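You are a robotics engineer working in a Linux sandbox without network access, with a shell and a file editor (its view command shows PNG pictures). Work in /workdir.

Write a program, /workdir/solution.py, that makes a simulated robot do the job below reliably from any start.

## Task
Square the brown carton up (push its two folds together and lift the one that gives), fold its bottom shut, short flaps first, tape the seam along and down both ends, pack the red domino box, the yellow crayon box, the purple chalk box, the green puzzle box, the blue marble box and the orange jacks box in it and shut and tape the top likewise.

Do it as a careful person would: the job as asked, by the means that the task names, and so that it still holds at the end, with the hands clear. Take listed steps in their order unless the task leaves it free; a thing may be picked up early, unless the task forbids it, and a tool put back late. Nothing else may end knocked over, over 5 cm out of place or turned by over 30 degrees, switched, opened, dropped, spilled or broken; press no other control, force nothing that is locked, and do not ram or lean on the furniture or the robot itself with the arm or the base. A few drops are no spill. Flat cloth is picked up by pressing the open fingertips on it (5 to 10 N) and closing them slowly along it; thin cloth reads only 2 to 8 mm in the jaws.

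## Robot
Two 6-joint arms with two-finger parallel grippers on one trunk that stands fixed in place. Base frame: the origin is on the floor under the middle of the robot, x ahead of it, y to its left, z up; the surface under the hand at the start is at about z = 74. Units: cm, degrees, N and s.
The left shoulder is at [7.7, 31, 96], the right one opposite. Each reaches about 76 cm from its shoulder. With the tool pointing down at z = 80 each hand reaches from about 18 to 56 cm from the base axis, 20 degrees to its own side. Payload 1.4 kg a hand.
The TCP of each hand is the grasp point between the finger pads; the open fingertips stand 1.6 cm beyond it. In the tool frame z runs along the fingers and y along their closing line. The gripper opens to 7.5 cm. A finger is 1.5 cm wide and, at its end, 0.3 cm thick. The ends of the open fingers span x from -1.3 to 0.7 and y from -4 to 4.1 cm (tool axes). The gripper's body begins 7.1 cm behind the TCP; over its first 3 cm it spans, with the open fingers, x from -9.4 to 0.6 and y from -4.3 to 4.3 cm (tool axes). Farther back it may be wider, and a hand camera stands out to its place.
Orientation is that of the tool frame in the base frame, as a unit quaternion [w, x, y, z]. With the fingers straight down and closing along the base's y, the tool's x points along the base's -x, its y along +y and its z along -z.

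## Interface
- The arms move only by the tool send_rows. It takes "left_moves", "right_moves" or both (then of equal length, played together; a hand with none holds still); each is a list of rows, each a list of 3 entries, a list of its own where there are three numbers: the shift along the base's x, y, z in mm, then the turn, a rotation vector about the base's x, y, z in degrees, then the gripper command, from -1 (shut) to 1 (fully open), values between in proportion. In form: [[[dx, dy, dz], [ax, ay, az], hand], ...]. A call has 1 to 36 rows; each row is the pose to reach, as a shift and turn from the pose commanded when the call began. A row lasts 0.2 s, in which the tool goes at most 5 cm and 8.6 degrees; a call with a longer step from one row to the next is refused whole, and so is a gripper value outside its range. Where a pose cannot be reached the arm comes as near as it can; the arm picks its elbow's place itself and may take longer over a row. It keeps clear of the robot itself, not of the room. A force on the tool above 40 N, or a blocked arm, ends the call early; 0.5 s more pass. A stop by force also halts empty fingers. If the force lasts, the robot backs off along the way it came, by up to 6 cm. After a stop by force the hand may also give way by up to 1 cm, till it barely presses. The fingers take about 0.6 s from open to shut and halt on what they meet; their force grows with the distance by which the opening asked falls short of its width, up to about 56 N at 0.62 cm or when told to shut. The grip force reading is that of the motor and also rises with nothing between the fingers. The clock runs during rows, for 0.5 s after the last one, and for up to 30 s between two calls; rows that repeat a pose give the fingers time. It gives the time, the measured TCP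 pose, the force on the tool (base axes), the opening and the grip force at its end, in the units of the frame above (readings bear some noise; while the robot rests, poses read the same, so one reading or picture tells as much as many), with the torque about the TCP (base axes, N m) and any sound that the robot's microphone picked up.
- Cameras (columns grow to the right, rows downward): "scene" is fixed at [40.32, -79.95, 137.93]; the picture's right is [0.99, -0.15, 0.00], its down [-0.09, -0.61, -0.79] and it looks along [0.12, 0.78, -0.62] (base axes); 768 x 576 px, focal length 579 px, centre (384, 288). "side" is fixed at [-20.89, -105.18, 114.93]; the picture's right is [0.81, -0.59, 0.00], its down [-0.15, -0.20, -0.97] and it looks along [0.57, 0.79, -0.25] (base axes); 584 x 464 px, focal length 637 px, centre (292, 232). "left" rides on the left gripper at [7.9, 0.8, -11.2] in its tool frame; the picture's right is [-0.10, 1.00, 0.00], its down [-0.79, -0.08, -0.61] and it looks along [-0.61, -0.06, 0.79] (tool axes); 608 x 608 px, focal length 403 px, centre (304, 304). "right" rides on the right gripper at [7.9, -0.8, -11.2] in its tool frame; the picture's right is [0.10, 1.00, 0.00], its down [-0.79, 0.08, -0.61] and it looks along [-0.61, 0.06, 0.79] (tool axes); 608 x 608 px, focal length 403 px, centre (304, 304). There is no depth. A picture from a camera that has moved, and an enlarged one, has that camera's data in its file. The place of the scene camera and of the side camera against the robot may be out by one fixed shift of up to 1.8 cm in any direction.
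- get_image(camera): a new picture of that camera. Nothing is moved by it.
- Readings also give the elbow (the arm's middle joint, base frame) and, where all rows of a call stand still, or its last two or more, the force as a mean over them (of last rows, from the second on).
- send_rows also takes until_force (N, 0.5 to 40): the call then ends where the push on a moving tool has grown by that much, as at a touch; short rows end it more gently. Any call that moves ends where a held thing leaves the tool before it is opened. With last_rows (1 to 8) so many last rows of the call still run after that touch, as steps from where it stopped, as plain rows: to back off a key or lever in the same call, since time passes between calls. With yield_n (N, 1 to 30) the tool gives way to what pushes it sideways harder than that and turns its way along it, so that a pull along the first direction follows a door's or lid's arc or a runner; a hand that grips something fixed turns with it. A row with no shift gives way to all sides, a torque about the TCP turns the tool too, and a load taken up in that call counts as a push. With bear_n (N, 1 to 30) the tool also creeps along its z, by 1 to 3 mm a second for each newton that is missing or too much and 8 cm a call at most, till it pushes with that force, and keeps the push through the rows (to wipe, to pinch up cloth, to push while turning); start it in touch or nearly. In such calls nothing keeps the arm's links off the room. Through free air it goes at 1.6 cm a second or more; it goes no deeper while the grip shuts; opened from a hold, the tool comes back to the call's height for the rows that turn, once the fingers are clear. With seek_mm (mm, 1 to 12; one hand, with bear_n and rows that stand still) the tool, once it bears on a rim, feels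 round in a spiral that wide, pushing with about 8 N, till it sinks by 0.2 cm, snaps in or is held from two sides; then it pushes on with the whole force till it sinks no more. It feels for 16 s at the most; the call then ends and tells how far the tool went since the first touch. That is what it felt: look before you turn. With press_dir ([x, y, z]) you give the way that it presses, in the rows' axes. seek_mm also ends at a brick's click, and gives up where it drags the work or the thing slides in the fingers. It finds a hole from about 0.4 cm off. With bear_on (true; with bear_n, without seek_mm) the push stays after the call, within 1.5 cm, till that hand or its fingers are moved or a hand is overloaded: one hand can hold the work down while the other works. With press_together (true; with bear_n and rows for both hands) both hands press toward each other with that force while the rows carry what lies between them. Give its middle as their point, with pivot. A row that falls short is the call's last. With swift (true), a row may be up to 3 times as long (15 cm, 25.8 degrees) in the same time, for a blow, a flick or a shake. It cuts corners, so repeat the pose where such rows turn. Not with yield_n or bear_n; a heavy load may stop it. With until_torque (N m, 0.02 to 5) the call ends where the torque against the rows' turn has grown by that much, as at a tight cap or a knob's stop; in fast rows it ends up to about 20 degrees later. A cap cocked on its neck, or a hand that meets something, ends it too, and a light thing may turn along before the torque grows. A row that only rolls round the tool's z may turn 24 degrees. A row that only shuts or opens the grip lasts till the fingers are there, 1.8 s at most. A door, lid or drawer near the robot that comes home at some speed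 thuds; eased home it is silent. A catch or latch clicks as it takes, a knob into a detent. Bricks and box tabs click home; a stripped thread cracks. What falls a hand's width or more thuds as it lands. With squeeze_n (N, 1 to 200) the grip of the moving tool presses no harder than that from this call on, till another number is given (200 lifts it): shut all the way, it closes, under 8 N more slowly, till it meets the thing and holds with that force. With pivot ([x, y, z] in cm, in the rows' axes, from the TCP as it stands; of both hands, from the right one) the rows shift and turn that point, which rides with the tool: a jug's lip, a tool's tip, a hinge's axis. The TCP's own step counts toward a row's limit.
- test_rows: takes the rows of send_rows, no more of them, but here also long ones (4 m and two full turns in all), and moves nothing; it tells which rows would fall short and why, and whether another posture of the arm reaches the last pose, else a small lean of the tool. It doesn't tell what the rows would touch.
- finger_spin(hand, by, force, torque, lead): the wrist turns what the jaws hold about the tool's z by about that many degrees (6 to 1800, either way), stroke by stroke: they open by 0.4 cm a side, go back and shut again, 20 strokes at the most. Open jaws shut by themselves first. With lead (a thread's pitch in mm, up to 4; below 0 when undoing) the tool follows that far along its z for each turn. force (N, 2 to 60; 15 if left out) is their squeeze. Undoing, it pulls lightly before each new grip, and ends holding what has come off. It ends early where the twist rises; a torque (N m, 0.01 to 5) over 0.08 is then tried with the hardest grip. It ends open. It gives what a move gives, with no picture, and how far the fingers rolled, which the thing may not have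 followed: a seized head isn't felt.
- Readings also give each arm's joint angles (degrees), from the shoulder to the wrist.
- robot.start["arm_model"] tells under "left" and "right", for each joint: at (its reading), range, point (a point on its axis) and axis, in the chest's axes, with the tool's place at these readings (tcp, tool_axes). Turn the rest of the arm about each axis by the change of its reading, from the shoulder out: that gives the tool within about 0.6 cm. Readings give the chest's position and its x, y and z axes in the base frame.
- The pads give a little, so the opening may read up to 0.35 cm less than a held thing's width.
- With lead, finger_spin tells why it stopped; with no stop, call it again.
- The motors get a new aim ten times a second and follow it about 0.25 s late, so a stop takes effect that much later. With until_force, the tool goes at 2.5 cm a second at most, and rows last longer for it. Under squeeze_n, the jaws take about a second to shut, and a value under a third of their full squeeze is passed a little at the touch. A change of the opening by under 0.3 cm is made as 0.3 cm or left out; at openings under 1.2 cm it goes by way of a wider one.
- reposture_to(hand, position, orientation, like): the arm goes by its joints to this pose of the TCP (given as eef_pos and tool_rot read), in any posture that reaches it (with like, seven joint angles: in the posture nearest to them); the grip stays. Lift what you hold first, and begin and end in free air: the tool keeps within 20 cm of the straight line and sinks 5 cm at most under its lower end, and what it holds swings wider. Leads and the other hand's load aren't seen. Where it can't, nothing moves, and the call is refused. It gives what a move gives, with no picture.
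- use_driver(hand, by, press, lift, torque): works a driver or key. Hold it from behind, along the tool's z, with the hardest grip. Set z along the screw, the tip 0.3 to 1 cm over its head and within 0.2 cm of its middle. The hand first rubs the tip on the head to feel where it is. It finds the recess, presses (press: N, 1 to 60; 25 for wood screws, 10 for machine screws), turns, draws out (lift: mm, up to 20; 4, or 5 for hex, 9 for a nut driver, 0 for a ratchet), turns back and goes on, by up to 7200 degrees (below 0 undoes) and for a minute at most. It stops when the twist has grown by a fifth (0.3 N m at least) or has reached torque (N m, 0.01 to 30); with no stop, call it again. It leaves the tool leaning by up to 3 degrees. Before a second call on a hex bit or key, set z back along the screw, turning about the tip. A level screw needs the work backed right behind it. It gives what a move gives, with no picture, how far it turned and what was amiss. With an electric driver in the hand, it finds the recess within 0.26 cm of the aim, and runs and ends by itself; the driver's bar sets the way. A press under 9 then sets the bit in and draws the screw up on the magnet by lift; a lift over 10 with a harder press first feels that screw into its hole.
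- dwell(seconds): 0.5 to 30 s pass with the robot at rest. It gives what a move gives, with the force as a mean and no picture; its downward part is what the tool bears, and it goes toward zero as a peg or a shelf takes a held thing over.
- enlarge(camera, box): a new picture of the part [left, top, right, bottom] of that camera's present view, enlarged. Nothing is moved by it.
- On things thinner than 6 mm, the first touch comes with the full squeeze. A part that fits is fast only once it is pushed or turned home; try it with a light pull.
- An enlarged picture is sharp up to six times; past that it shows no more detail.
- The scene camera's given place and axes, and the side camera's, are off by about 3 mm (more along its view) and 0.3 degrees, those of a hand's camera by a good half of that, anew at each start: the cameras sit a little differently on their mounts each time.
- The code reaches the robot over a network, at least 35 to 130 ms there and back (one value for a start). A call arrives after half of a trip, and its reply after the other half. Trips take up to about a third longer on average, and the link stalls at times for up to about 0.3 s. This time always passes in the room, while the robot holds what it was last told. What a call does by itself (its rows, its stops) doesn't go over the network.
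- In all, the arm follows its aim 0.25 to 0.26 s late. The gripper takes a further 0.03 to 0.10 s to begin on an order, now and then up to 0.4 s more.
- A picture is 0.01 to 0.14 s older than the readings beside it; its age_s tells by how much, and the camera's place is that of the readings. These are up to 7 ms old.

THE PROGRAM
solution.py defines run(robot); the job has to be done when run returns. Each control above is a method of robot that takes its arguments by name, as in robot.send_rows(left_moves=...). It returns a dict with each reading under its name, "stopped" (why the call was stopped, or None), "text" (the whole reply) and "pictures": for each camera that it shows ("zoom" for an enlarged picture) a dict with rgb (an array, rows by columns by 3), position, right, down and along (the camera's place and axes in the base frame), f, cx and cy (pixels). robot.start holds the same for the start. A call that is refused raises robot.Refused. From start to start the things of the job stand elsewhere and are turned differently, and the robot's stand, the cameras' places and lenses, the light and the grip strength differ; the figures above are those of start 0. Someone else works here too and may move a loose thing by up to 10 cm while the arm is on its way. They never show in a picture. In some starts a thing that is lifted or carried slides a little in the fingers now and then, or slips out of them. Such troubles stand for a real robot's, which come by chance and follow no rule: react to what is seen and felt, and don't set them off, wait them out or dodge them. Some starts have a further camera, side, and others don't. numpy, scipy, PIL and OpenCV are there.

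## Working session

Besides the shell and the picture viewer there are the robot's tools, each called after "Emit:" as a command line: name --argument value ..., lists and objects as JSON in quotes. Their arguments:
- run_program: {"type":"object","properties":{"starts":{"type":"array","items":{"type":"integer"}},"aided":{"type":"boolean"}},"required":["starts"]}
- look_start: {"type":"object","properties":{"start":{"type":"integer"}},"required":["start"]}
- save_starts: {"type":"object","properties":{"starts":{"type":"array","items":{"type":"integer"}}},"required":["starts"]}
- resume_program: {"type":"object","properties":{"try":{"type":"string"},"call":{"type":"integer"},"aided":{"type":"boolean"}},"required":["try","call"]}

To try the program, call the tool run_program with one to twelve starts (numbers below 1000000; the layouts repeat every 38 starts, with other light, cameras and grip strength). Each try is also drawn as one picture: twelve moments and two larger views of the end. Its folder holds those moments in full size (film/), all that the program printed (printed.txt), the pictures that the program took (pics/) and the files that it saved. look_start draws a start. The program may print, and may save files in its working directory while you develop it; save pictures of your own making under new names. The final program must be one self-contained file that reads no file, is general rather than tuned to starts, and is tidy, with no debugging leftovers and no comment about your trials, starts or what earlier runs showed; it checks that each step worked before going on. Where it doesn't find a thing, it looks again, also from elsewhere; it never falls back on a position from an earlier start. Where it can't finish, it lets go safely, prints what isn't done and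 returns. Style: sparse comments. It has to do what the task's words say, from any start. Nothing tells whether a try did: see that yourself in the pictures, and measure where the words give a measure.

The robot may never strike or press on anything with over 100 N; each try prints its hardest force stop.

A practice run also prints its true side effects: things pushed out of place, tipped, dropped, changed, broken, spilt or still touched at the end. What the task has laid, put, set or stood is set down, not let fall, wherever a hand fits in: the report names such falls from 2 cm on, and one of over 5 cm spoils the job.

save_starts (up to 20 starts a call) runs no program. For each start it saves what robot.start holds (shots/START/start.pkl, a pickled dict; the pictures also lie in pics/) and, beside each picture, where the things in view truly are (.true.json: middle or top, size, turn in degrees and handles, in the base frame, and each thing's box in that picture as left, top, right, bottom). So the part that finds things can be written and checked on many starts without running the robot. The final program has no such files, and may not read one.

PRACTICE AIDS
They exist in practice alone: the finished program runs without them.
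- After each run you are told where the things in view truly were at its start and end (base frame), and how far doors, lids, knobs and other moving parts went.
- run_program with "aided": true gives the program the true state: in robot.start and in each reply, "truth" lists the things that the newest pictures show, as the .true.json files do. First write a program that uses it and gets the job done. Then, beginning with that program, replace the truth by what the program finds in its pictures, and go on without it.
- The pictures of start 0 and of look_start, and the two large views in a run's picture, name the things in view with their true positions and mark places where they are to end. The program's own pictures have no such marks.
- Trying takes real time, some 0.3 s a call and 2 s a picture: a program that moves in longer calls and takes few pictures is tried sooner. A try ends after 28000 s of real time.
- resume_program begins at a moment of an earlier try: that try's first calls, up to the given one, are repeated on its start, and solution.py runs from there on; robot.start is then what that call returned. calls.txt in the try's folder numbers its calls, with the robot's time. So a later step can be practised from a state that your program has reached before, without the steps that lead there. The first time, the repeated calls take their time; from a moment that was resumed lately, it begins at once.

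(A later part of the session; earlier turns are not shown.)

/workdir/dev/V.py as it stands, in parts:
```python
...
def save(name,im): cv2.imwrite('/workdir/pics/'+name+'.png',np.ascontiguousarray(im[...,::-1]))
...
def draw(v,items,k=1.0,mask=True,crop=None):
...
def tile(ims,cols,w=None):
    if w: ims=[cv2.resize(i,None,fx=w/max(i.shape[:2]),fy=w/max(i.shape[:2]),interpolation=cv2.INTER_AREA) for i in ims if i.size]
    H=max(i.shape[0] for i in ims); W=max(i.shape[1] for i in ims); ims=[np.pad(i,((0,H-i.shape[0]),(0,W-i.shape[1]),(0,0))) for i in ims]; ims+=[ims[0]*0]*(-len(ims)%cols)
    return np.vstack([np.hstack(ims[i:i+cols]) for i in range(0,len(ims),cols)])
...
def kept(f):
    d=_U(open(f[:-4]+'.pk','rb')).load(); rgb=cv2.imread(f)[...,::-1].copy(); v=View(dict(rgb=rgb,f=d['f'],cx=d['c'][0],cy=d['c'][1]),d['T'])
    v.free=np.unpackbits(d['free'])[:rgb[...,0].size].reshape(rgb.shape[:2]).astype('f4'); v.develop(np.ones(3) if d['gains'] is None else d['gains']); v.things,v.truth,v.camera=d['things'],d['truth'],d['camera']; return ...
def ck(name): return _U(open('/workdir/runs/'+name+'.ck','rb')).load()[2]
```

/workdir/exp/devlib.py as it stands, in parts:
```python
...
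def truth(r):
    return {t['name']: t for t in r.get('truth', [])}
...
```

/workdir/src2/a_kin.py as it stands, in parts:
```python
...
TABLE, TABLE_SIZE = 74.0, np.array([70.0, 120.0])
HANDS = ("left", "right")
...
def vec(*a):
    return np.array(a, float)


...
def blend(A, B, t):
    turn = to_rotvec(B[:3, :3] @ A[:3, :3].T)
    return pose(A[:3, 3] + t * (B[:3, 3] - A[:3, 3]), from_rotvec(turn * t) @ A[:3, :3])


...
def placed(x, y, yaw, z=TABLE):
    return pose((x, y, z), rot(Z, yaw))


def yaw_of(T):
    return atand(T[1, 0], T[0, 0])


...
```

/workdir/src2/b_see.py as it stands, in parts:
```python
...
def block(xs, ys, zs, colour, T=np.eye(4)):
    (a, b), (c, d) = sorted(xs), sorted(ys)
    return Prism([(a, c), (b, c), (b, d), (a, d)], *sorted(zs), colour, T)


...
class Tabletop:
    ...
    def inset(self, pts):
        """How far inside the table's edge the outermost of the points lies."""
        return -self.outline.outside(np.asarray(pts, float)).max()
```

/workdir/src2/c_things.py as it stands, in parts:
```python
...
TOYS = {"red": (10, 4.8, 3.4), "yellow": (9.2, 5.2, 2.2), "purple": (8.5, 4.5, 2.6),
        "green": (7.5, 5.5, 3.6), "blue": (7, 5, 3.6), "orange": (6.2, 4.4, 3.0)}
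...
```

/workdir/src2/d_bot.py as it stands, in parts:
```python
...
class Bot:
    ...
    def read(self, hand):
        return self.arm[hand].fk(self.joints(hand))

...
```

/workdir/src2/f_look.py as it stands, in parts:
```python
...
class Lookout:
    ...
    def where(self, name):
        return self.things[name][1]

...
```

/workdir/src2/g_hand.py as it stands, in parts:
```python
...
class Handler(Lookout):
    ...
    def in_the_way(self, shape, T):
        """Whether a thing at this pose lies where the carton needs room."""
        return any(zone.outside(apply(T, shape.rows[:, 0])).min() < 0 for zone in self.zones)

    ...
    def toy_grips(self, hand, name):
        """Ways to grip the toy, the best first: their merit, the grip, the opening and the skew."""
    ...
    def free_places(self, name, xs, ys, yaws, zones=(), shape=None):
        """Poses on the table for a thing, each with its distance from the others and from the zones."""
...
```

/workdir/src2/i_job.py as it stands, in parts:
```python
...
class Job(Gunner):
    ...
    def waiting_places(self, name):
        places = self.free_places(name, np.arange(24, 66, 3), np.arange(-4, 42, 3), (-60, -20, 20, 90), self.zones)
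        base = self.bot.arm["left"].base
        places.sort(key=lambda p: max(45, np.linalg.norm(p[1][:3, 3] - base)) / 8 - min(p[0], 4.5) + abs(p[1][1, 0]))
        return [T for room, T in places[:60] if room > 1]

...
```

View /workdir/runs/136_start82/film.png

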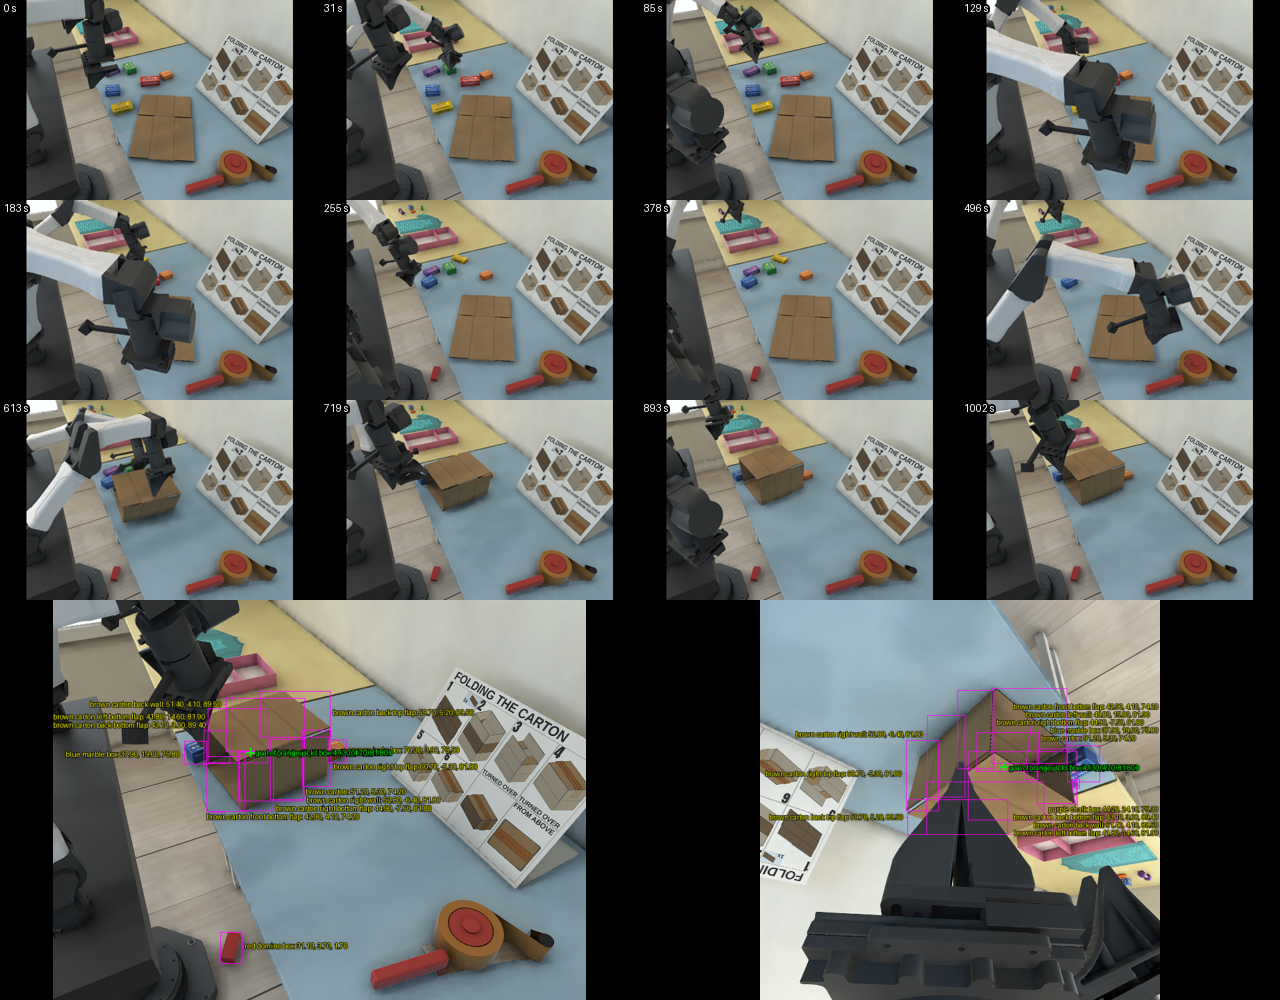

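```bash
cd /workdir; cat > /tmp/p.py <<'E'
exec(open('/workdir/dev/V.py').read())
j=ck('136_start82/survey'); bot=j.bot
for k,(s,T) in j.things.items(): print(k,T[:3,3].round(1),round(yaw_of(T)))
print([ (y,next((x for x in range(10,60) if j.table.inset([(x,y,TABLE)])>0),None)) for y in range(-60,60,10)])
def mr(self):
    edge = next((x for x in range(10, 44) if self.table.inset([(x, -8, TABLE), (x, -20, TABLE)]) > 0), None)
    self.spot = vec(np.clip(edge + 11, 43, 49), -13)
    self.landing, self.berth = self.spot + (0, 0.8 * (self.spot[0] - 43)), vec(max(self.spot[0], 47), -24)
    start, end = self.where("carton"), placed(*self.berth, -90)
    self.zones = [block((-20 - 1.5 * t, 20 + 2.5 * t), (-13.5, 13.5), (-1, 9), None, blend(start, end, t)) for t in np.linspace(0, 1, 5)]
    self.zones.append(block((-17, 20), (-14.5, 16), (-1, 9), None, placed(*self.spot, -90)))
mr(j)
print([n for n in TOYS if j.in_the_way(*j.things[n])])
k=ck('136_start82/room')
for n in ('yellow','blue'): j.things[n]=k.things[n]; print(n,k.where(n)[:2,3],yaw_of(k.where(n)))
pl=j.free_places('red', np.arange(24, 66, 3), np.arange(-4, 42, 3), (-60, -20, 20, 90), j.zones)
print(len(pl),sum(r>1 for r,_ in pl))
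W=j.waiting_places('red'); print([(T[0,3],T[1,3],round(yaw_of(T))) for T in W])
for h in HANDS:
    g=j.toy_grips(h,'red'); print(h,len(g),[round(x[0],2) for x in g[:10]])
E
python3 /tmp/p.py; sed -n '/^3[4-9][0-9] /p;/^4[0-9][0-9] /p' runs/136_start82/trace.txt | grep -v "travel\|settle\|stand_back" | cut -c1-170 | head -120
```

```text
carton [ 52.7 -26.4  74. ] -121
sign [ 81.  -31.3  74. ] 3
gun [ 63.6 -57.4  74. ] -10
red [59.2  2.7 74. ] 161
yellow [39.5 -9.6 74. ] -5
purple [43.3 21.8 74. ] 12
green [53.6 18.7 74. ] 92
blue [39.2  3.7 74. ] -19
orange [69.5  3.8 74. ] 5
[(-60, 33), (-50, 33), (-40, 33), (-30, 33), (-20, 33), (-10, 33), (0, 33), (10, 33), (20, 33), (30, 33), (40, None), (50, None)]
['red', 'yellow', 'blue']
yellow [63. 26.] -59.99999999993999
blue [39. 11.] 19.999999999979998
243 18
[(np.float64(39.0), np.float64(29.0), 20), (np.float64(42.0), np.float64(29.0), 20), (np.float64(45.0), np.float64(29.0), 20), (np.float64(48.0), np.float64(29.0), -20), (np.float64(51.0), np.float64(29.0), -20), (np.float64(63.0), np.float64(11.0), 20), (np.float64(48.0), np.float64(11.0), -60), (np.float64(60.0), np.float64(11.0), 20), (np.float64(57.0), np.float64(11.0), 20), (np.float64(60.0), np.float64(8.0), -20)]
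left 32 [1.22, 1.14, 1.08, 1.07, 1.02, 1.0, 0.99, 0.94, 0.94, 0.92]
right 75 [0.92, 0.79, 0.74, 0.69, np.float64(0.62), np.float64(0.62), np.float64(0.57), 0.56, 0.54, 0.54]
340 let_go:1424>jaws:864 r [ 50.4 -63.   86.5] e[0.3 0.1 0.3] r1 w0.0
341 recover:2606>let_go:1427 r [ 50.6 -63.   86.7] e[ 0.2 -0.   0.2] r1 w0.0
346 shut:869>jaws:864 l [50.4 63.3 86.5] e[0. 0. 0.] r0 w0.0 r [ 22.4 -39.7 100.4] e[-0.1 -0.   0.1] r1 w0.0
354 lay_out:1561>drag:1472 l [ 49.  -17.1  75.9] e[-0.5 -0.2 -0.3] r1 w0.0 r [ 55.9 -34.3  76.1] e[-0.3  0.1 -0.3] r1 w0.0
356 lay_out:1561>drag:1474 l [ 49.1 -16.7  75. ] e[-0.4  0.2  0.1] r1 w0.0 p[-0. -0. -4.] r [ 55.9 -34.5  75.5] e[-0.4 -0.1  0.3] r1 w0.0 p[-0. -0. -4.]
357 lay_out:1561>drag:1475 l [ 40.9 -17.2  75.3] e[1.5 0.4 0.4] r3 w0.0 p[-0. -0. -4.] r [ 55.4 -31.   75.7] e[ 1.2 -1.5  0.5] r4 w0.0 p[-0. -0. -4.]
358 lay_out:1561>drag:1477 l [ 39.2 -17.7  75.4] e[1.3 0.2 0.5] r2 w0.0 p[-0. -0. -4.] r [ 54.7 -29.6  75.7] e[ 1.7 -1.7  0.5] r5 w0.0 p[-0. -0. -4.]
359 lay_out:1561>drag:1478 l [ 39.4 -17.5  75.2] e[-0.   0.1  0.3] r0 w0.0 p[-0. -0. -4.] r [ 54.5 -29.8  75.5] e[ 0.3 -0.3  0.4] r1 w0.0 p[-0. -0. -4.]
360 lay_out:1561>drag:1479 l [ 39.7 -17.7  79.3] e[ 0.3 -0.1 -0.1] r1 w0.0 r [ 54.7 -29.5  79.3] e[ 0.5 -0.1 -0.3] r0 w0.0
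364 shut:869>jaws:864 l [ 30.3  15.9 100.6] e[-0.2  0.1  0.1] r0 w0.0 r [ 34.1 -29.8 100.4] e[-0.   0.2  0. ] r1 w0.0
372 square:1975>raise_fold:2001 l [50.2 -4.4 75.4] e[-0.2 -0.2  0.2] r0 w0.0 r [ 46.9 -45.1  75.2] e[-0.1  0.1  0. ] r0 w0.0
375 square:1975>raise_fold:2004 l [50.1 -4.1 73.8] e[-0.2  0.1 -0.2] r1 w0.0 p[-0. -0. -3.] r [ 46.7 -45.   74.2] e[-0.3  0.1  0.2] r1 w0.0 p[-0. -0. -3.]
376 square:1975>raise_fold:2006 l [50.1 -4.1 73.8] e[-0.2  0.1 -0.2] r1 w0.0 p[-0. -0. -3.] r [ 46.7 -45.   74.4] e[-0.3  0.1 -0.1] r1 w0.0
379 square:1975>raise_fold:2008 l [50.1 -4.9 73.9] e[-0.2  0.9  0.1] r2 w0.0 p[-0. -4. -3.] r [ 47.6 -42.   74.5] e[0.5 0.6 0. ] r1 w0.0 p[ 0.  4. -0.]
380 square:1975>raise_fold:2009 l [50.1 -5.1 73.9] e[-0.2  0.7  0.2] r2 w0.0 p[-1. -9. -3.] r [ 47.7 -41.8  74.4] e[ 0.5  0.8 -0. ] r2 w0.0 p[ 1.  9. -0.]
381 square:1975>raise_fold:2012 l [50.1 -5.  73.9] e[-0.2  0.1  0.2] r1 w0.0 p[-1. -9. -3.] r [ 47.3 -41.6  76.1] e[-0.   0.2 -0.9] r1 w0.0 p[ 1.  9. -0.]
382 square:1975>raise_fold:2013 l [50.1 -5.4 74.1] e[-0.2 -0.3  0.3] r1 w0.0 p[ -1. -18.  -3.] r [ 47.6 -41.2  76.5] e[ 0.3  0.6 -0.5] r1 w0.0 p[ 1. 18. -0.]
386 square:1975>raise_fold:2020 l [50.4 -5.5 74.1] e[ 0.1 -0.3  0.3] r2 w0.0 p[ -1. -17.  -3.] r [ 47.6 -40.9  78.2] e[ 0.3  0.8 -0.2] r1 w0.0 p[ 1. 17. -0.]
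387 square:1975>raise_fold:2020 l [50.4 -5.3 73.9] e[ 0.1 -0.2  0.1] r2 w0.0 p[ -1. -14.  -3.] r [ 47.6 -40.3  80.3] e[ 0.3  0.7 -0.1] r1 w0.0 p[ 1. 14. -0.]
388 square:1975>raise_fold:2020 l [50.5 -5.1 73.9] e[ 0.2 -0.   0.1] r2 w0.0 p[-1. -8. -3.] r [ 47.8 -38.4  83.6] e[0.2 0.2 0.1] r1 w0.0 p[ 1.  8. -0.]
389 square:1975>raise_fold:2020 l [50.5 -5.  73.9] e[0.2 0.1 0.1] r1 w0.0 p[-0. -4. -3.] r [ 48.2 -35.6  86.3] e[ 0.4 -0.1  0.4] r1 w0.0 p[ 0.  4. -0.]
390 square:1975>raise_fold:2020 l [50.6 -4.9 73.9] e[0.3 0.2 0.1] r2 w0.0 p[-0. -2. -3.] r [ 48.3 -32.4  88. ] e[ 0.2 -0.5  0.7] r1 w0.0 p[ 0.  2. -0.]
391 square:1975>raise_fold:2020 l [50.6 -4.9 73.9] e[0.3 0.2 0.1] r2 w0.0 p[-0. -2. -3.] r [ 48.7 -29.6  88.9] e[ 0.3 -1.   1. ] r2 w0.0 p[ 0.  2. -0.]
392 square:1975>raise_fold:2026 l [50.6 -4.9 73.9] e[0.3 0.2 0.1] r2 w0.0 p[-0. -2. -3.] r [ 48.9 -26.8  89.3] e[ 0.4 -0.3  1.3] r2 w0.0 p[ 0.  2. -2.]
393 square:1975>raise_fold:2027 l [50.6 -4.9 73.9] e[0.3 0.2 0.1] r2 w0.0 p[-0. -2. -3.] r [ 48.9 -27.   89.2] e[ 0.4 -0.4  1.2] r3 w0.0 p[ 0.  1. -9.]
394 square:1975>raise_fold:2028 l [51.9 10.8 82.8] e[ 0.3 -0.  -1. ] r1 w0.0 r [ 48.9 -27.   89.2] e[ 0.4 -0.4  1.2] r2 w0.0 p[ 0.  1. -9.]
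395 square:1975>raise_fold:2030 r [ 49.2 -22.   85. ] e[ 0.4  1.2 -2.1] r4 w0.0 p[ 0.  1. -8.]
396 square:1975>raise_fold:2030 r [ 49.7 -19.4  84. ] e[ 0.6  0.8 -1.6] r3 w0.0 p[ 0.  1. -6.]
397 square:1975>raise_fold:2030 r [ 49.8 -15.6  81. ] e[ 0.4  0.5 -1. ] r2 w0.0 p[ 0.  1. -6.]
399 square:1975>raise_fold:2032 r [ 48.3 -26.5  86.4] e[-0.2  0.2 -1.3] r2 w0.0 p[-0. -0. -2.]
400 square:1975>raise_fold:2033 r [ 48.2 -35.5  92.2] e[ 0.4  0.  -0.4] r1 w0.0
403 shut:869>jaws:864 l [51.8 11.  83.1] e[ 0.1  0.2 -0.7] r0 w0.0 r [ 24.4 -24.9 100.4] e[0.  0.1 0.1] r1 w0.0
411 square:1975>raise_fold:2001 l [51.3 -0.1 76.3] e[ 0.3 -0.3  1.1] r1 w0.0 r [ 47.9 -27.2  87.5] e[-0.2  0.1 -0.1] r0 w0.0
415 square:1975>raise_fold:2016 l [51.2  0.1 74.3] e[ 0.1 -0.2  0.3] r1 w0.0 p[-0. -0. -3.]
416 square:1975>raise_fold:2017 l [51.  -0.3 74.3] e[0.2 0.9 0.3] r1 w0.0 p[-0. -0. -3.] r [ 48.6 -25.4  87.7] e[ 0.3 -0.1  0.1] r1 w0.0
417 square:1975>raise_fold:2020 l [51.1 -1.  74.4] e[0.3 0.2 0.4] r1 w0.0 p[-0. -2. -3.] r [ 48.8 -23.8  87.9] e[0.5 1.  0.3] r3 w0.0 p[ 0.  2. -0.]
418 square:1975>raise_fold:2026 l [51.1 -1.3 74.4] e[ 0.3 -0.1  0.4] r1 w0.0 p[-0. -2. -3.] r [ 48.5 -21.4  86.8] e[-0.   1.5 -1. ] r4 w0.0 p[ 0.  2. -2.]
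419 square:1975>raise_fold:2027 l [51.1 -1.3 74.4] e[ 0.3 -0.1  0.4] r1 w0.0 p[-0. -2. -3.] r [ 49.2 -20.8  85.8] e[ 0.6  2.  -2. ] r5 w0.0 p[ 0.  1. -9.]
420 square:1975>raise_fold:2028 l [51.9 14.9 82.1] e[-0.6  0.1 -1.9] r3 w0.0 r [ 49.1 -20.8  85.4] e[ 0.6  2.1 -2.4] r6 w0.0 p[ 0.  1. -9.]
421 square:1975>raise_fold:2030 r [ 49.2 -17.8  84.3] e[ 0.3  1.6 -2.7] r5 w0.0 p[ 0.  1. -8.]
422 square:1975>raise_fold:2030 r [ 49.8 -15.3  83.6] e[ 0.6  1.1 -1.8] r3 w0.0 p[ 0.  1. -6.]
423 square:1975>raise_fold:2030 r [ 49.7 -11.1  79.2] e[-0.   0.7 -1.9] r2 w0.0 p[ 0.  1. -6.]
425 square:1975>raise_fold:2032 r [ 48.3 -22.8  86.2] e[-0.2  0.1 -1.4] r1 w0.0 p[-0. -0. -2.]
426 square:1975>raise_fold:2033 r [ 47.8 -31.8  92.3] e[ 0.2 -0.1 -0.1] r0 w0.0
429 shut:869>jaws:864 l [51.7 15.  82.7] e[-0.8  0.3 -1.3] r3 w0.0 r [ 30.2 -15.9 100.2] e[-0.1 -0.  -0.2] r1 w0.0
437 square:1975>raise_fold:2001 l [50.1  5.7 75.5] e[ 0.1 -0.2  0.3] r0 w0.0 r [ 47.6 -34.6  77.3] e[-0.2 -0.1 -0.1] r0 w0.0
441 square:1975>raise_fold:2016 l [49.7  6.1 73.7] e[-0.3  0.2 -0.3] r1 w0.0 p[-0. -0. -3.]
442 square:1975>raise_fold:2017 l [49.6  5.7 73.7] e[-0.3  1.3 -0.3] r2 w0.0 p[-0. -0. -3.] r [ 48.1 -32.8  77.5] e[ 0.2 -0.2  0.1] r0 w0.0
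443 square:1975>raise_fold:2020 l [49.7  5.2 73.8] e[-0.2  0.8 -0.2] r1 w0.0 p[-1. -9. -3.] r [ 48.2 -31.4  77.6] e[ 0.3  1.  -0.6] r2 w0.0 p[ 1.  9. -0.]
444 square:1975>raise_fold:2020 l [49.7  5.2 73.8] e[-0.2  0.7 -0.2] r1 w0.0 p[-1. -9. -3.] r [ 48.2 -30.5  79.9] e[ 0.3  1.2 -0.3] r2 w0.0 p[ 1.  9. -0.]
445 square:1975>raise_fold:2020 l [49.8  5.2 73.8] e[-0.2  0.8 -0.2] r1 w0.0 p[-0. -8. -3.] r [ 48.4 -27.9  83.8] e[0.3 1.4 0.5] r2 w0.0 p[ 0.  8. -0.]
446 square:1975>raise_fold:2020 l [49.8  5.4 73.8] e[-0.2  0.9 -0.2] r2 w0.0 p[-0. -4. -3.] r [ 48.5 -25.2  86.2] e[0.3 1.  0.5] r3 w0.0 p[ 0.  4. -0.]
447 square:1975>raise_fold:2020 l [49.7  5.4 73.8] e[-0.2  1.  -0.2] r2 w0.0 p[-0. -2. -3.] r [ 48.8 -22.2  87.8] e[0.3 0.4 0.6] r1 w0.0 p[ 0.  2. -0.]
448 square:1975>raise_fold:2020 l [49.8  5.4 73.8] e[-0.2  1.  -0.2] r2 w0.0 p[-0. -2. -3.] r [ 49.1 -19.3  88.5] e[ 0.5 -0.1  0.9] r1 w0.0 p[ 0.  2. -0.]
449 square:1975>raise_fold:2026 l [49.8  5.4 73.8] e[-0.2  1.  -0.2] r2 w0.0 p[-0. -2. -3.] r [ 49.3 -16.9  88.9] e[0.6 0.3 1.1] r2 w0.0 p[ 0.  2. -2.]
450 square:1975>raise_fold:2027 l [49.8  5.4 73.7] e[-0.2  0.9 -0.3] r2 w0.0 p[-0. -2. -3.] r [ 49.3 -17.   88.8] e[0.6 0.2 0.9] r2 w0.0 p[ 0.  1. -9.]
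451 square:1975>raise_fold:2028 l [51.1 20.4 84.1] e[ 0.3 -0.   0.1] r1 w0.0 r [ 49.3 -17.   88.8] e[0.6 0.2 0.9] r3 w0.0 p[ 0.  1. -9.]
452 square:1975>raise_fold:2030 r [ 48.3 -13.1  84.3] e[-0.7  0.7 -2.6] r4 w0.0 p[ 0.  1. -8.]
453 square:1975>raise_fold:2030 r [ 48.7 -10.5  83.2] e[-0.4  0.4 -2.2] r2 w0.0 p[ 0.  1. -6.]
454 square:1975>raise_fold:2030 r [48.7 -7.4 79.9] e[-0.6 -1.2 -1.1] r3 w0.0 p[ 0.  1. -6.]
456 square:1975>raise_fold:2032 r [ 48.3 -17.1  86. ] e[-0.5  0.3 -1.6] r2 w0.0 p[-0. -0. -2.]
457 square:1975>raise_fold:2033 r [ 48.2 -26.1  91.8] e[-0.1  0.1 -0.6] r1 w0.0
460 set_on_end:2105>jaws:864 l [50.8 20.6 84.2] e[-0.   0.1  0.2] r0 w4.54
467 stand:2124>set_on_end:2108 l [42.1 -2.7 89.9] e[ 0.1 -0.1  0.3] r1 w4.54
469 set_on_end:2110>jaws:864 l [42.1 -2.7 90. ] e[ 0.  -0.2  0.4] r1 w3.23
470 set_on_end:2114>jaws:864 l [42.1 -2.7 89.9] e[ 0.1 -0.1  0.4] r1 w3.53
471 stand:2124>set_on_end:2115 l [37.  -1.8 89.3] e[0.4 0.2 0.1] r1 w3.53
482 let_go:1424>jaws:864 l [ 33.2  -0.2 105.4] e[ 0.1 -0.   0. ] r0 w3.53
483 recover:2606>let_go:1427 l [ 33.2  -0.1 105.4] e[-0.  0. -0.] r0 w3.53
484 let_go:1424>jaws:864 r [ 32.2 -23.  105.5] e[0.3 0.1 0.1] r0 w0.0
485 recover:2606>let_go:1427 r [ 32.3 -23.  105.5] e[ 0.1 -0.   0. ] r0 w0.0
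498 shut:869>jaws:864 l [ 30.3  15.7 100.8] e[-0.1 -0.   0.3] r1 w0.0 r [ 22.4 -20.4 100.3] e[-0.1 -0.   0. ] r0 w0.0
```

```bash
cd /workdir; cat > /tmp/p.py <<'E'
exec(open('/workdir/dev/V.py').read())
fs=sorted(glob.glob('runs/136_start82/s*_*.png')); i=[k for k,f in enumerate(fs) if 'see_sleeve' in f][0]
sel=[f for f in fs[i:] if 'scene' in f][:12]; ims=[]
for f in sel:
    v=kept(f); c=v.truth.get('brown carton'); fl={k.split()[2]:t['now'] for k,t in v.truth.items() if k.endswith('wall')}
    sh,T=v.things['carton']; print(f.split('/')[-1],c and (c['centre'],c['yaw'],c['tilt']),fl,'| before',sh.wall,T[:2,3],round(yaw_of(T)))
    ims.append(draw(v,[v.things['carton']],mask=False))
save('a',tile(ims,4,400))
E
python3 /tmp/p.py; grep -h "raise_fold:20[23]" runs/136_start76/trace.txt runs/136_start79/trace.txt | cut -c1-150 | sed -n '5,14p;19,28p'
```

```text
s084_see_sleeve_scene.png None {'back': 178.0, 'right': 2.0} | before 2 [ 52.7  -26.37] -121
s085_approach_scene.png None {'back': 178.0, 'right': 2.0, 'left': 2.0} | before 2 [ 52.69 -26.39] -121
s088_see_carton_scene.png ([50.2, -16.7, 74.2], -95.0, 0) {'back': 178.0, 'right': 2.0, 'left': 2.0} | before 2 [ 47. -24.] -90
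s089_approach_scene.png ([50.2, -16.7, 74.2], -95.0, 0) {'back': 178.0, 'right': 2.0, 'left': 2.0} | before 2 [ 48.73 -24.18] -95
s092_see_sleeve_scene.png ([51.0, -8.2, 74.2], -96.0, 0) {'back': 106.7, 'left': 73.3} | before 90 [ 49.6  -13.72] -95
s093_approach_scene.png ([51.0, -8.3, 74.2], -96.0, 0) {'back': 112.6, 'right': 67.4, 'left': 67.4} | before 86 [ 49.63 -12.66] -96
s096_see_sleeve_scene.png ([50.2, -6.2, 74.2], -93.0, 0) {'back': 164.9, 'left': 15.1} | before 90 [50.   -9.16] -96
s097_approach_scene.png ([50.2, -6.2, 74.2], -93.0, 0) {'back': 164.9, 'right': 15.1, 'left': 15.1} | before 16 [ 48.93 -13.73] -93
s100_see_sleeve_scene.png ([51.2, 0.6, 74.2], -85.0, 0) {'back': 97.0, 'left': 83.0} | before 90 [49.5  -3.53] -93
s101_approach_scene.png ([51.2, 0.6, 74.2], -85.0, 0) {'back': 97.0, 'right': 83.0, 'left': 83.0} | before 86 [50.44 -0.59] -85
s103_see_carton_scene.png ([51.2, 0.8, 74.2], -85.0, 0) {'back': 103.2, 'left': 76.8} | before 86 [50.44 -0.59] -85
s106_see_carton_scene.png ([51.2, 0.8, 74.2], -85.0, 0) {'back': 103.2, 'right': 76.8, 'left': 76.8} | before 86 [50.44 -0.59] -85
142 square:1975>raise_fold:2020 l [47.  -4.8 74. ] e[-0.1  0.3  0.2] r1 w0.0 p[ 0. -2. -3.] r [ 47.2 -32.8  88.1] e[-0.2 -0.2  0.6] r0 w0.0 p[-0.  2. 
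143 square:1975>raise_fold:2020 l [47.  -4.8 74. ] e[-0.1  0.3  0.2] r1 w0.0 p[ 0. -2. -3.] r [ 47.1 -29.5  88.9] e[-0.2 -0.2  0.8] r1 w0.0 p[-0.  2. 
144 square:1975>raise_fold:2026 l [47.  -4.8 74. ] e[-0.1  0.3  0.2] r1 w0.0 p[ 0. -2. -3.] r [ 47.2 -26.8  89.3] e[-0.1  0.5  1.1] r1 w0.0 p[-0.  2. 
145 square:1975>raise_fold:2027 l [47.  -4.8 74. ] e[-0.1  0.3  0.2] r1 w0.0 p[ 0. -2. -3.] r [ 47.2 -26.9  89.2] e[-0.2  0.4  1. ] r1 w0.0 p[-0.  1. 
146 square:1975>raise_fold:2028 l [47.4 10.7 83.2] e[ 0.4 -0.2 -0.6] r1 w0.0 r [ 47.2 -26.9  89.2] e[-0.2  0.4  1. ] r1 w0.0 p[-0.  1. -9.]
147 square:1975>raise_fold:2030 r [ 46.7 -23.3  86.3] e[-0.5  0.6 -1.1] r3 w0.0 p[-0.  1. -8.]
148 square:1975>raise_fold:2030 r [ 47.1 -20.   84.2] e[-0.2  0.9 -1.6] r3 w0.0 p[-0.  1. -6.]
149 square:1975>raise_fold:2030 r [ 47.1 -16.3  81.4] e[-0.1  0.5 -0.8] r2 w0.0 p[-0.  1. -6.]
151 square:1975>raise_fold:2032 r [ 47.6 -27.   86.6] e[ 0.3  0.3 -1.4] r1 w0.0 p[-0. -0. -2.]
152 square:1975>raise_fold:2033 r [ 47.3 -36.   91.8] e[-0.1  0.3 -1. ] r1 w0.0
169 square:1975>raise_fold:2020 l [45.3 -4.2 74.1] e[0.  0.2 0.1] r1 w0.0 p[ 0. -2. -3.] r [ 48.  -32.2  88. ] e[ 0.4 -0.3  0.6] r1 w0.0 p[-0.  2. -0.
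170 square:1975>raise_fold:2020 l [45.3 -4.2 74.1] e[0.  0.2 0.1] r1 w0.0 p[ 0. -2. -3.] r [ 47.6 -28.6  88.8] e[ 0.3 -0.   0.8] r1 w0.0 p[-0.  2. -0.
171 square:1975>raise_fold:2026 l [45.3 -4.2 74.1] e[0.  0.2 0.1] r1 w0.0 p[ 0. -2. -3.] r [ 47.4 -26.2  89.1] e[0.2 0.4 1. ] r2 w0.0 p[-0.  2. -2.]
172 square:1975>raise_fold:2027 l [45.4 -4.2 74.1] e[0.  0.2 0.1] r1 w0.0 p[ 0. -2. -3.] r [ 47.4 -26.2  88.9] e[0.2 0.4 0.9] r1 w0.0 p[-0.  1. -9.]
173 square:1975>raise_fold:2028 l [44.2 11.6 83.2] e[ 0.3  0.1 -0.8] r1 w0.0 r [ 47.4 -26.2  88.9] e[0.2 0.4 0.8] r1 w0.0 p[-0.  1. -9.]
174 square:1975>raise_fold:2030 r [ 46.8 -22.   86.2] e[-0.1  1.2 -1. ] r2 w0.0 p[-0.  1. -8.]
175 square:1975>raise_fold:2030 r [ 47.1 -18.9  84.1] e[ 0.4  1.3 -1.6] r3 w0.0 p[-0.  1. -6.]
176 square:1975>raise_fold:2030 r [ 46.4 -15.9  81.2] e[ 0.1  0.2 -0.9] r1 w0.0 p[-0.  1. -6.]
178 square:1975>raise_fold:2032 r [ 47.2 -26.4  86.6] e[-0.   0.3 -1.3] r1 w0.0 p[-0. -0. -2.]
179 square:1975>raise_fold:2033 r [ 48.5 -35.5  92.4] e[ 0.6 -0.  -0.3] r1 w0.0
```

View /workdir/pics/a.png

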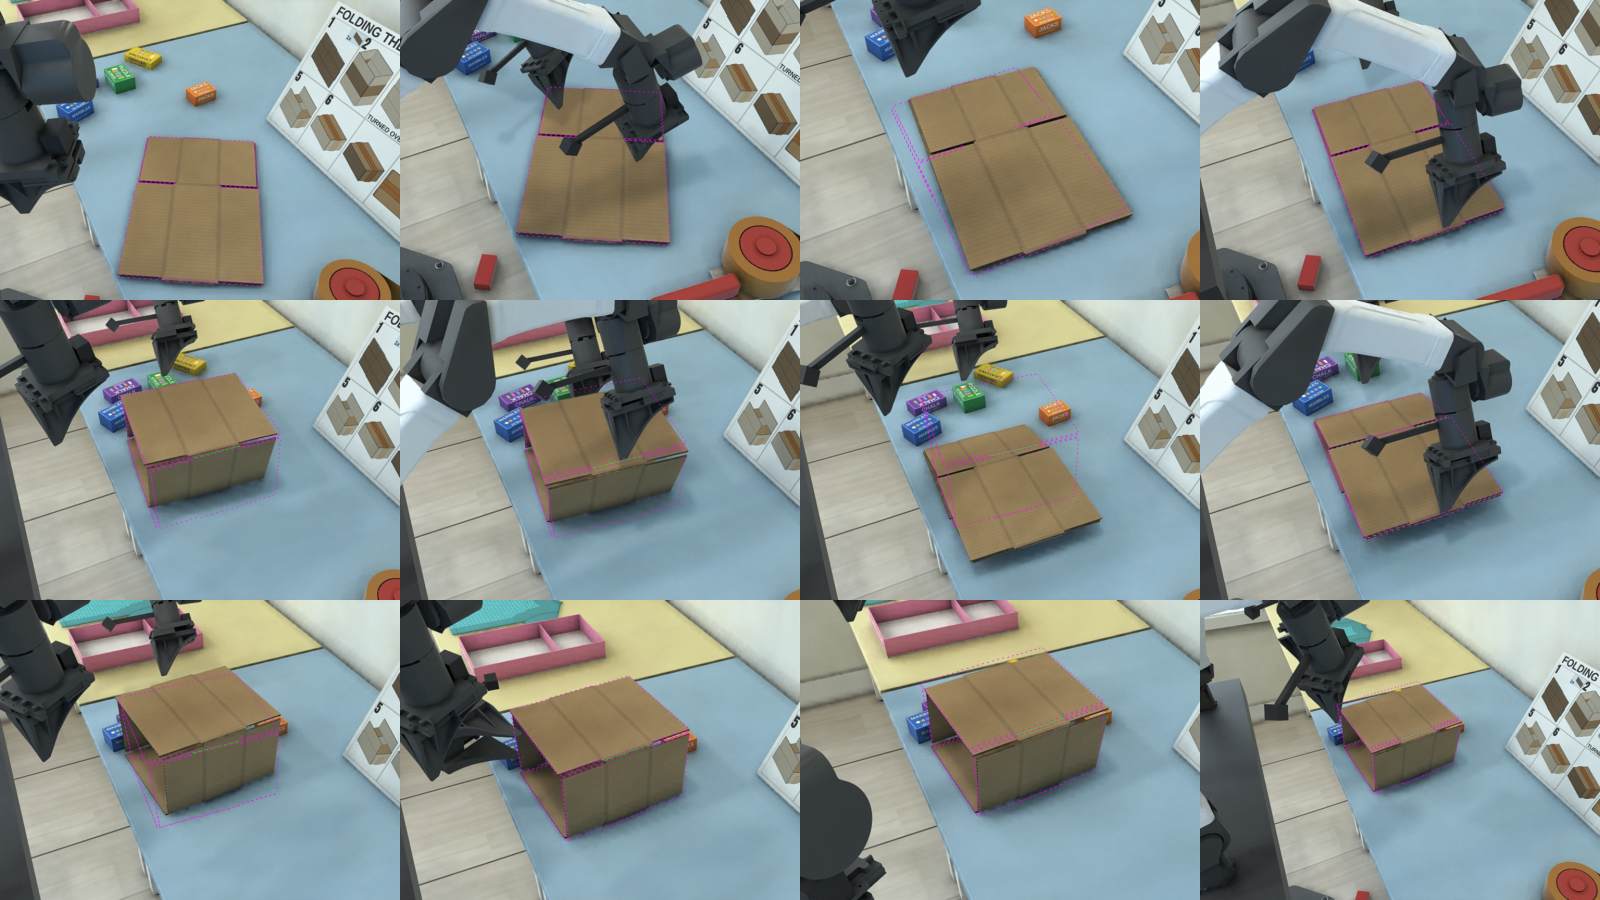

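```bash
cd /workdir; grep "set_on_end\|approach" runs/136_start82/trace.txt | sed -n '/^4[6-9][0-9] /p;/^5[0-4][0-9] /p' | cut -c1-150; grep -h "set_on_end" runs/136_start76/trace.txt | head -7 | cut -c1-150;  cat > /tmp/p.py <<'E'
exec(open('/workdir/dev/V.py').read())
fs=sorted(glob.glob('runs/136_start82/s1[0-2]*_approach*.png'))[:8]; ims=[]
for f in fs:
    v=kept(f); ims.append(draw(v,[v.things['carton']],mask=False)); print(f[-28:])
save('a',tile(ims,4,400))
E
python3 /tmp/p.py; sed -n '/def jaws/,/def make_way/p' src2/d_bot.py
```

```text
460 set_on_end:2105>jaws:864 l [50.8 20.6 84.2] e[-0.   0.1  0.2] r0 w4.54
462 approach:1535>travel:933 l [36.4 -1.9 88.8] e[-0.3  0.  -0.3] r1 w4.54
466 set_on_end:2107>settle:838 l [36.7 -2.  89.1] e[ 0.  -0.1 -0. ] r0 w4.54
467 stand:2124>set_on_end:2108 l [42.1 -2.7 89.9] e[ 0.1 -0.1  0.3] r1 w4.54
468 set_on_end:2109>settle:838 l [42.1 -2.7 89.7] e[ 0.  -0.1  0.2] r0 w4.54
469 set_on_end:2110>jaws:864 l [42.1 -2.7 90. ] e[ 0.  -0.2  0.4] r1 w3.23
470 set_on_end:2114>jaws:864 l [42.1 -2.7 89.9] e[ 0.1 -0.1  0.4] r1 w3.53
471 stand:2124>set_on_end:2115 l [37.  -1.8 89.3] e[0.4 0.2 0.1] r1 w3.53
499 approach:1535>travel:933 l [49.7 13.5 80.1] e[0.3 0.2 0.1] r1 w0.0
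500 approach:1535>travel:933 r [ 51.7 -16.5  91.9] e[-0.  -0.   0.1] r0 w0.0
525 set_on_end:2105>jaws:864 l [ 34.   30.1 100.7] e[-0.3  0.2  0.2] r0 w4.43
526 approach:1535>travel:933 l [36.6  3.3 89. ] e[-0.2 -0.2 -0.2] r1 w4.43
530 set_on_end:2107>settle:838 l [37.   3.6 89. ] e[ 0.1  0.1 -0.1] r0 w4.43
531 stand:2124>set_on_end:2108 l [43.   3.4 90.2] e[0.1 0.1 0.6] r1 w4.43
532 set_on_end:2109>settle:838 l [42.9  3.2 89.8] e[ 0.  -0.1  0.2] r1 w4.43
533 set_on_end:2110>jaws:864 l [42.9  3.2 89.8] e[ 0.  -0.1  0.2] r1 w3.34
534 set_on_end:2114>jaws:864 l [42.9  3.3 89.6] e[ 0.1 -0.   0.1] r1 w3.44
535 stand:2124>set_on_end:2115 l [37.2  3.8 89.5] e[0.3 0.2 0.4] r1 w3.42
155 set_on_end:2105>jaws:864 l [ 31.3  15.4 100. ] e[ 0.1  0.1 -0.3] r0 w4.5
161 set_on_end:2107>settle:838 l [ 33.7 -11.   88.2] e[-0.2  0.3 -0.9] r1 w4.5
162 set_on_end:2107>settle:838 l [ 34.  -11.3  89.5] e[0.1 0.  0.4] r1 w4.5
163 set_on_end:2107>settle:838 l [ 34.1 -11.3  89.5] e[0.1 0.1 0.4] r1 w4.5
164 stand:2124>set_on_end:2108 l [ 38.7 -12.6  90. ] e[ 0.1 -0.3  0.5] r0 w4.5
165 set_on_end:2109>settle:838 l [ 38.4 -12.3  89.2] e[-0.2 -0.  -0.4] r1 w4.5
166 set_on_end:2110>jaws:864 l [ 38.4 -12.4  90.3] e[-0.2 -0.1  0.7] r2 w0.3
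rt82/s101_approach_scene.png
art82/s102_approach_left.png
rt82/s112_approach_scene.png
art82/s113_approach_left.png
rt82/s114_approach_right.png
rt82/s116_approach_scene.png
art82/s117_approach_left.png
rt82/s123_approach_scene.png
    def jaws(self, rows=4, squeeze=None, **widths):
        """Sets the openings, in cm."""
        for h, w in widths.items():
            self.arm[h].opening = w
        options = {} if squeeze is None else {"squeeze_n": squeeze}
        if widths:
            self.send({h: [self.arm[h].sent] * rows for h in widths}, **options)

    def shut(self, *hands):
        """Shuts hands that are meant to be empty."""
        for rows in (2, 4):
            self.jaws(**{h: 0 for h in hands}, rows=rows)
            caught = {h: min(self.width(h) + 3, 7.5) for h in hands if self.width(h) > 1.0}
            if not caught:
                return
        self.jaws(**caught)
        raise Failure("the fingers are not free")

    def room(self, hand, q, opening=None, but=()):
        """How far the arm, at these joint angles, keeps from all else, and its load from the table's edge."""
        arm, other = self.arm[hand], self.arm[OTHER[hand]]
        balls = arm.balls(q, opening)
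        gaps = [distance(balls, other.balls(other.ik(other.goal)[0])) - 4.5, arm.from_trunk(q)]
        gaps += [(shape.clearance(apply(inv(T), balls[:, :3])) - balls[:, 3]).min()
                 for name, (shape, T) in self.obstacles.items() if name not in but]
        if "table" not in but:
            gaps.append((balls[:, 2] - balls[:, 3]).min() - TABLE - 3)
            if arm.weight:
                gaps.append(self.table.inset([(arm.fk(q) @ inv(arm.grip))[:3, 3]]) - 3)
        return min(gaps)

    def route(self, hand, stations, step):
        arm, path = self.arm[hand], [stations[0]]
        for a, b in zip(stations, stations[1:]):
            probe = [arm.fk(a + (b - a) * t) for t in np.linspace(0, 1, 5)]
            n = 4 * max(max(gap(A, B)[0] / step, gap(A, B)[1] / (2 * step)) for A, B in zip(probe, probe[1:]))
            path += list(np.linspace(a, b, int(np.ceil(n)) + 1)[1:])
        return path

    def travel(self, hand, goal, step=3.5):
        """Goes by the joints, over or round whatever is in the way."""
        arm = self.arm[hand]
        ends = [self.goal(hand), arm.eased(goal, arm.tip)]
        if arm.margin(ends[1]) < -1:
            raise Failure(f"the {hand} hand cannot reach {goal[:3, 3].round()}")
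        qs = [arm.ik(T)[0] for T in ends]
        tight = [min(self.room(hand, q), 2.5) - 0.3 for q in qs]

        def aside(T, up, back, out=0):
            U = shifted(T, up * Z + back * unit((arm.base - T[:3, 3]) * (1, 1, 0)) + out * arm.side * Y)
            return arm.ik(arm.eased(U, arm.tip))[0]

        def slack(path, floor):
            least = np.inf
            for i, q in enumerate(path):
                wanted = min(2.5, tight[0] + 0.5 * i, tight[1] + 0.5 * (len(path) - 1 - i))
                least = min(least, self.room(hand, q) - wanted)
                if least < floor:
                    break
            return least

        detours = [(0, 0), (5, 0), (10, 0), (16, 2), (3, 9), (11, 10), (20, 10), (8, 18), (3, 2, 16)]
        best = (-np.inf, None)
        for first, second in sorted(((a, b) for a in detours for b in detours), key=lambda p: sum(p[0] + p[1])):
            vias = [aside(T, *d) for T, d in zip(ends, (first, second)) if any(d)]
            if all((q > Q_LOW).all() and (q < Q_HIGH).all() for q in vias):
                path = self.route(hand, [qs[0], *vias, qs[1]], step)
                best = max(best, (slack(path, best[0]), path), key=lambda b: b[0])
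                if best[0] >= 0:
                    break
        if best[0] < -2:
            raise Failure(f"the {hand} hand finds no free way to {goal[:3, 3].round()}")
        if arm.adrift:
            self.anchor(hand)
        arm.trim = np.zeros(6)
        self.play({hand: [arm.fk(q) for q in best[1][1:]] + [ends[1]] * 3})
        if not arm.weight and not arm.adrift:
            arm.learn(best[1][max(-5, -len(best[1]))], self.joints(hand))

    def veil(self, hand, q, points):
        """The share of the points that the arm, at these joint angles, hides from the scene camera."""
        balls, eye = self.arm[hand].balls(q), np.asarray(self.scene["position"])
        rays = (points - eye) / np.linalg.norm(points - eye, axis=1, keepdims=True)
        off = np.linalg.norm(np.cross(balls[:, None, :3] - eye, rays), axis=2)
        return (off < 1.25 * balls[:, 3:] + 2.5).any(0).mean()

    def rests(self, hand):
        """Joint angles at which the hand is up and out of the way."""
        arm = self.arm[hand]
        turns = [rot(Z, arm.side * azimuth) for azimuth in range(-30, 76, 15)]
        poses = [pose(arm.base + R @ vec(r, 0, 6), R @ aim(leaning(X, 10), -X)) for R in turns for r in (19, 28)]
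        return [q for q, _ in map(arm.ik, poses) if self.room(hand, q) > 5]

    def stand_back(self, points, hands=HANDS):
        """Takes the hands up and out of the scene camera's way to the points."""
        for h in self.idle(hands):
            arm = self.arm[h]
            now = arm.ik(arm.goal)[0]
            choices = [now] * int(self.room(h, now) > 3) + self.rests(h)
            if choices:
                q = min(choices, key=lambda q: self.veil(h, q, points) + 0.002 * gap(arm.fk(q), arm.goal)[0])
                if q is not now:
                    self.travel(h, arm.fk(q))

    def make_way(self, hand, *poses):
```

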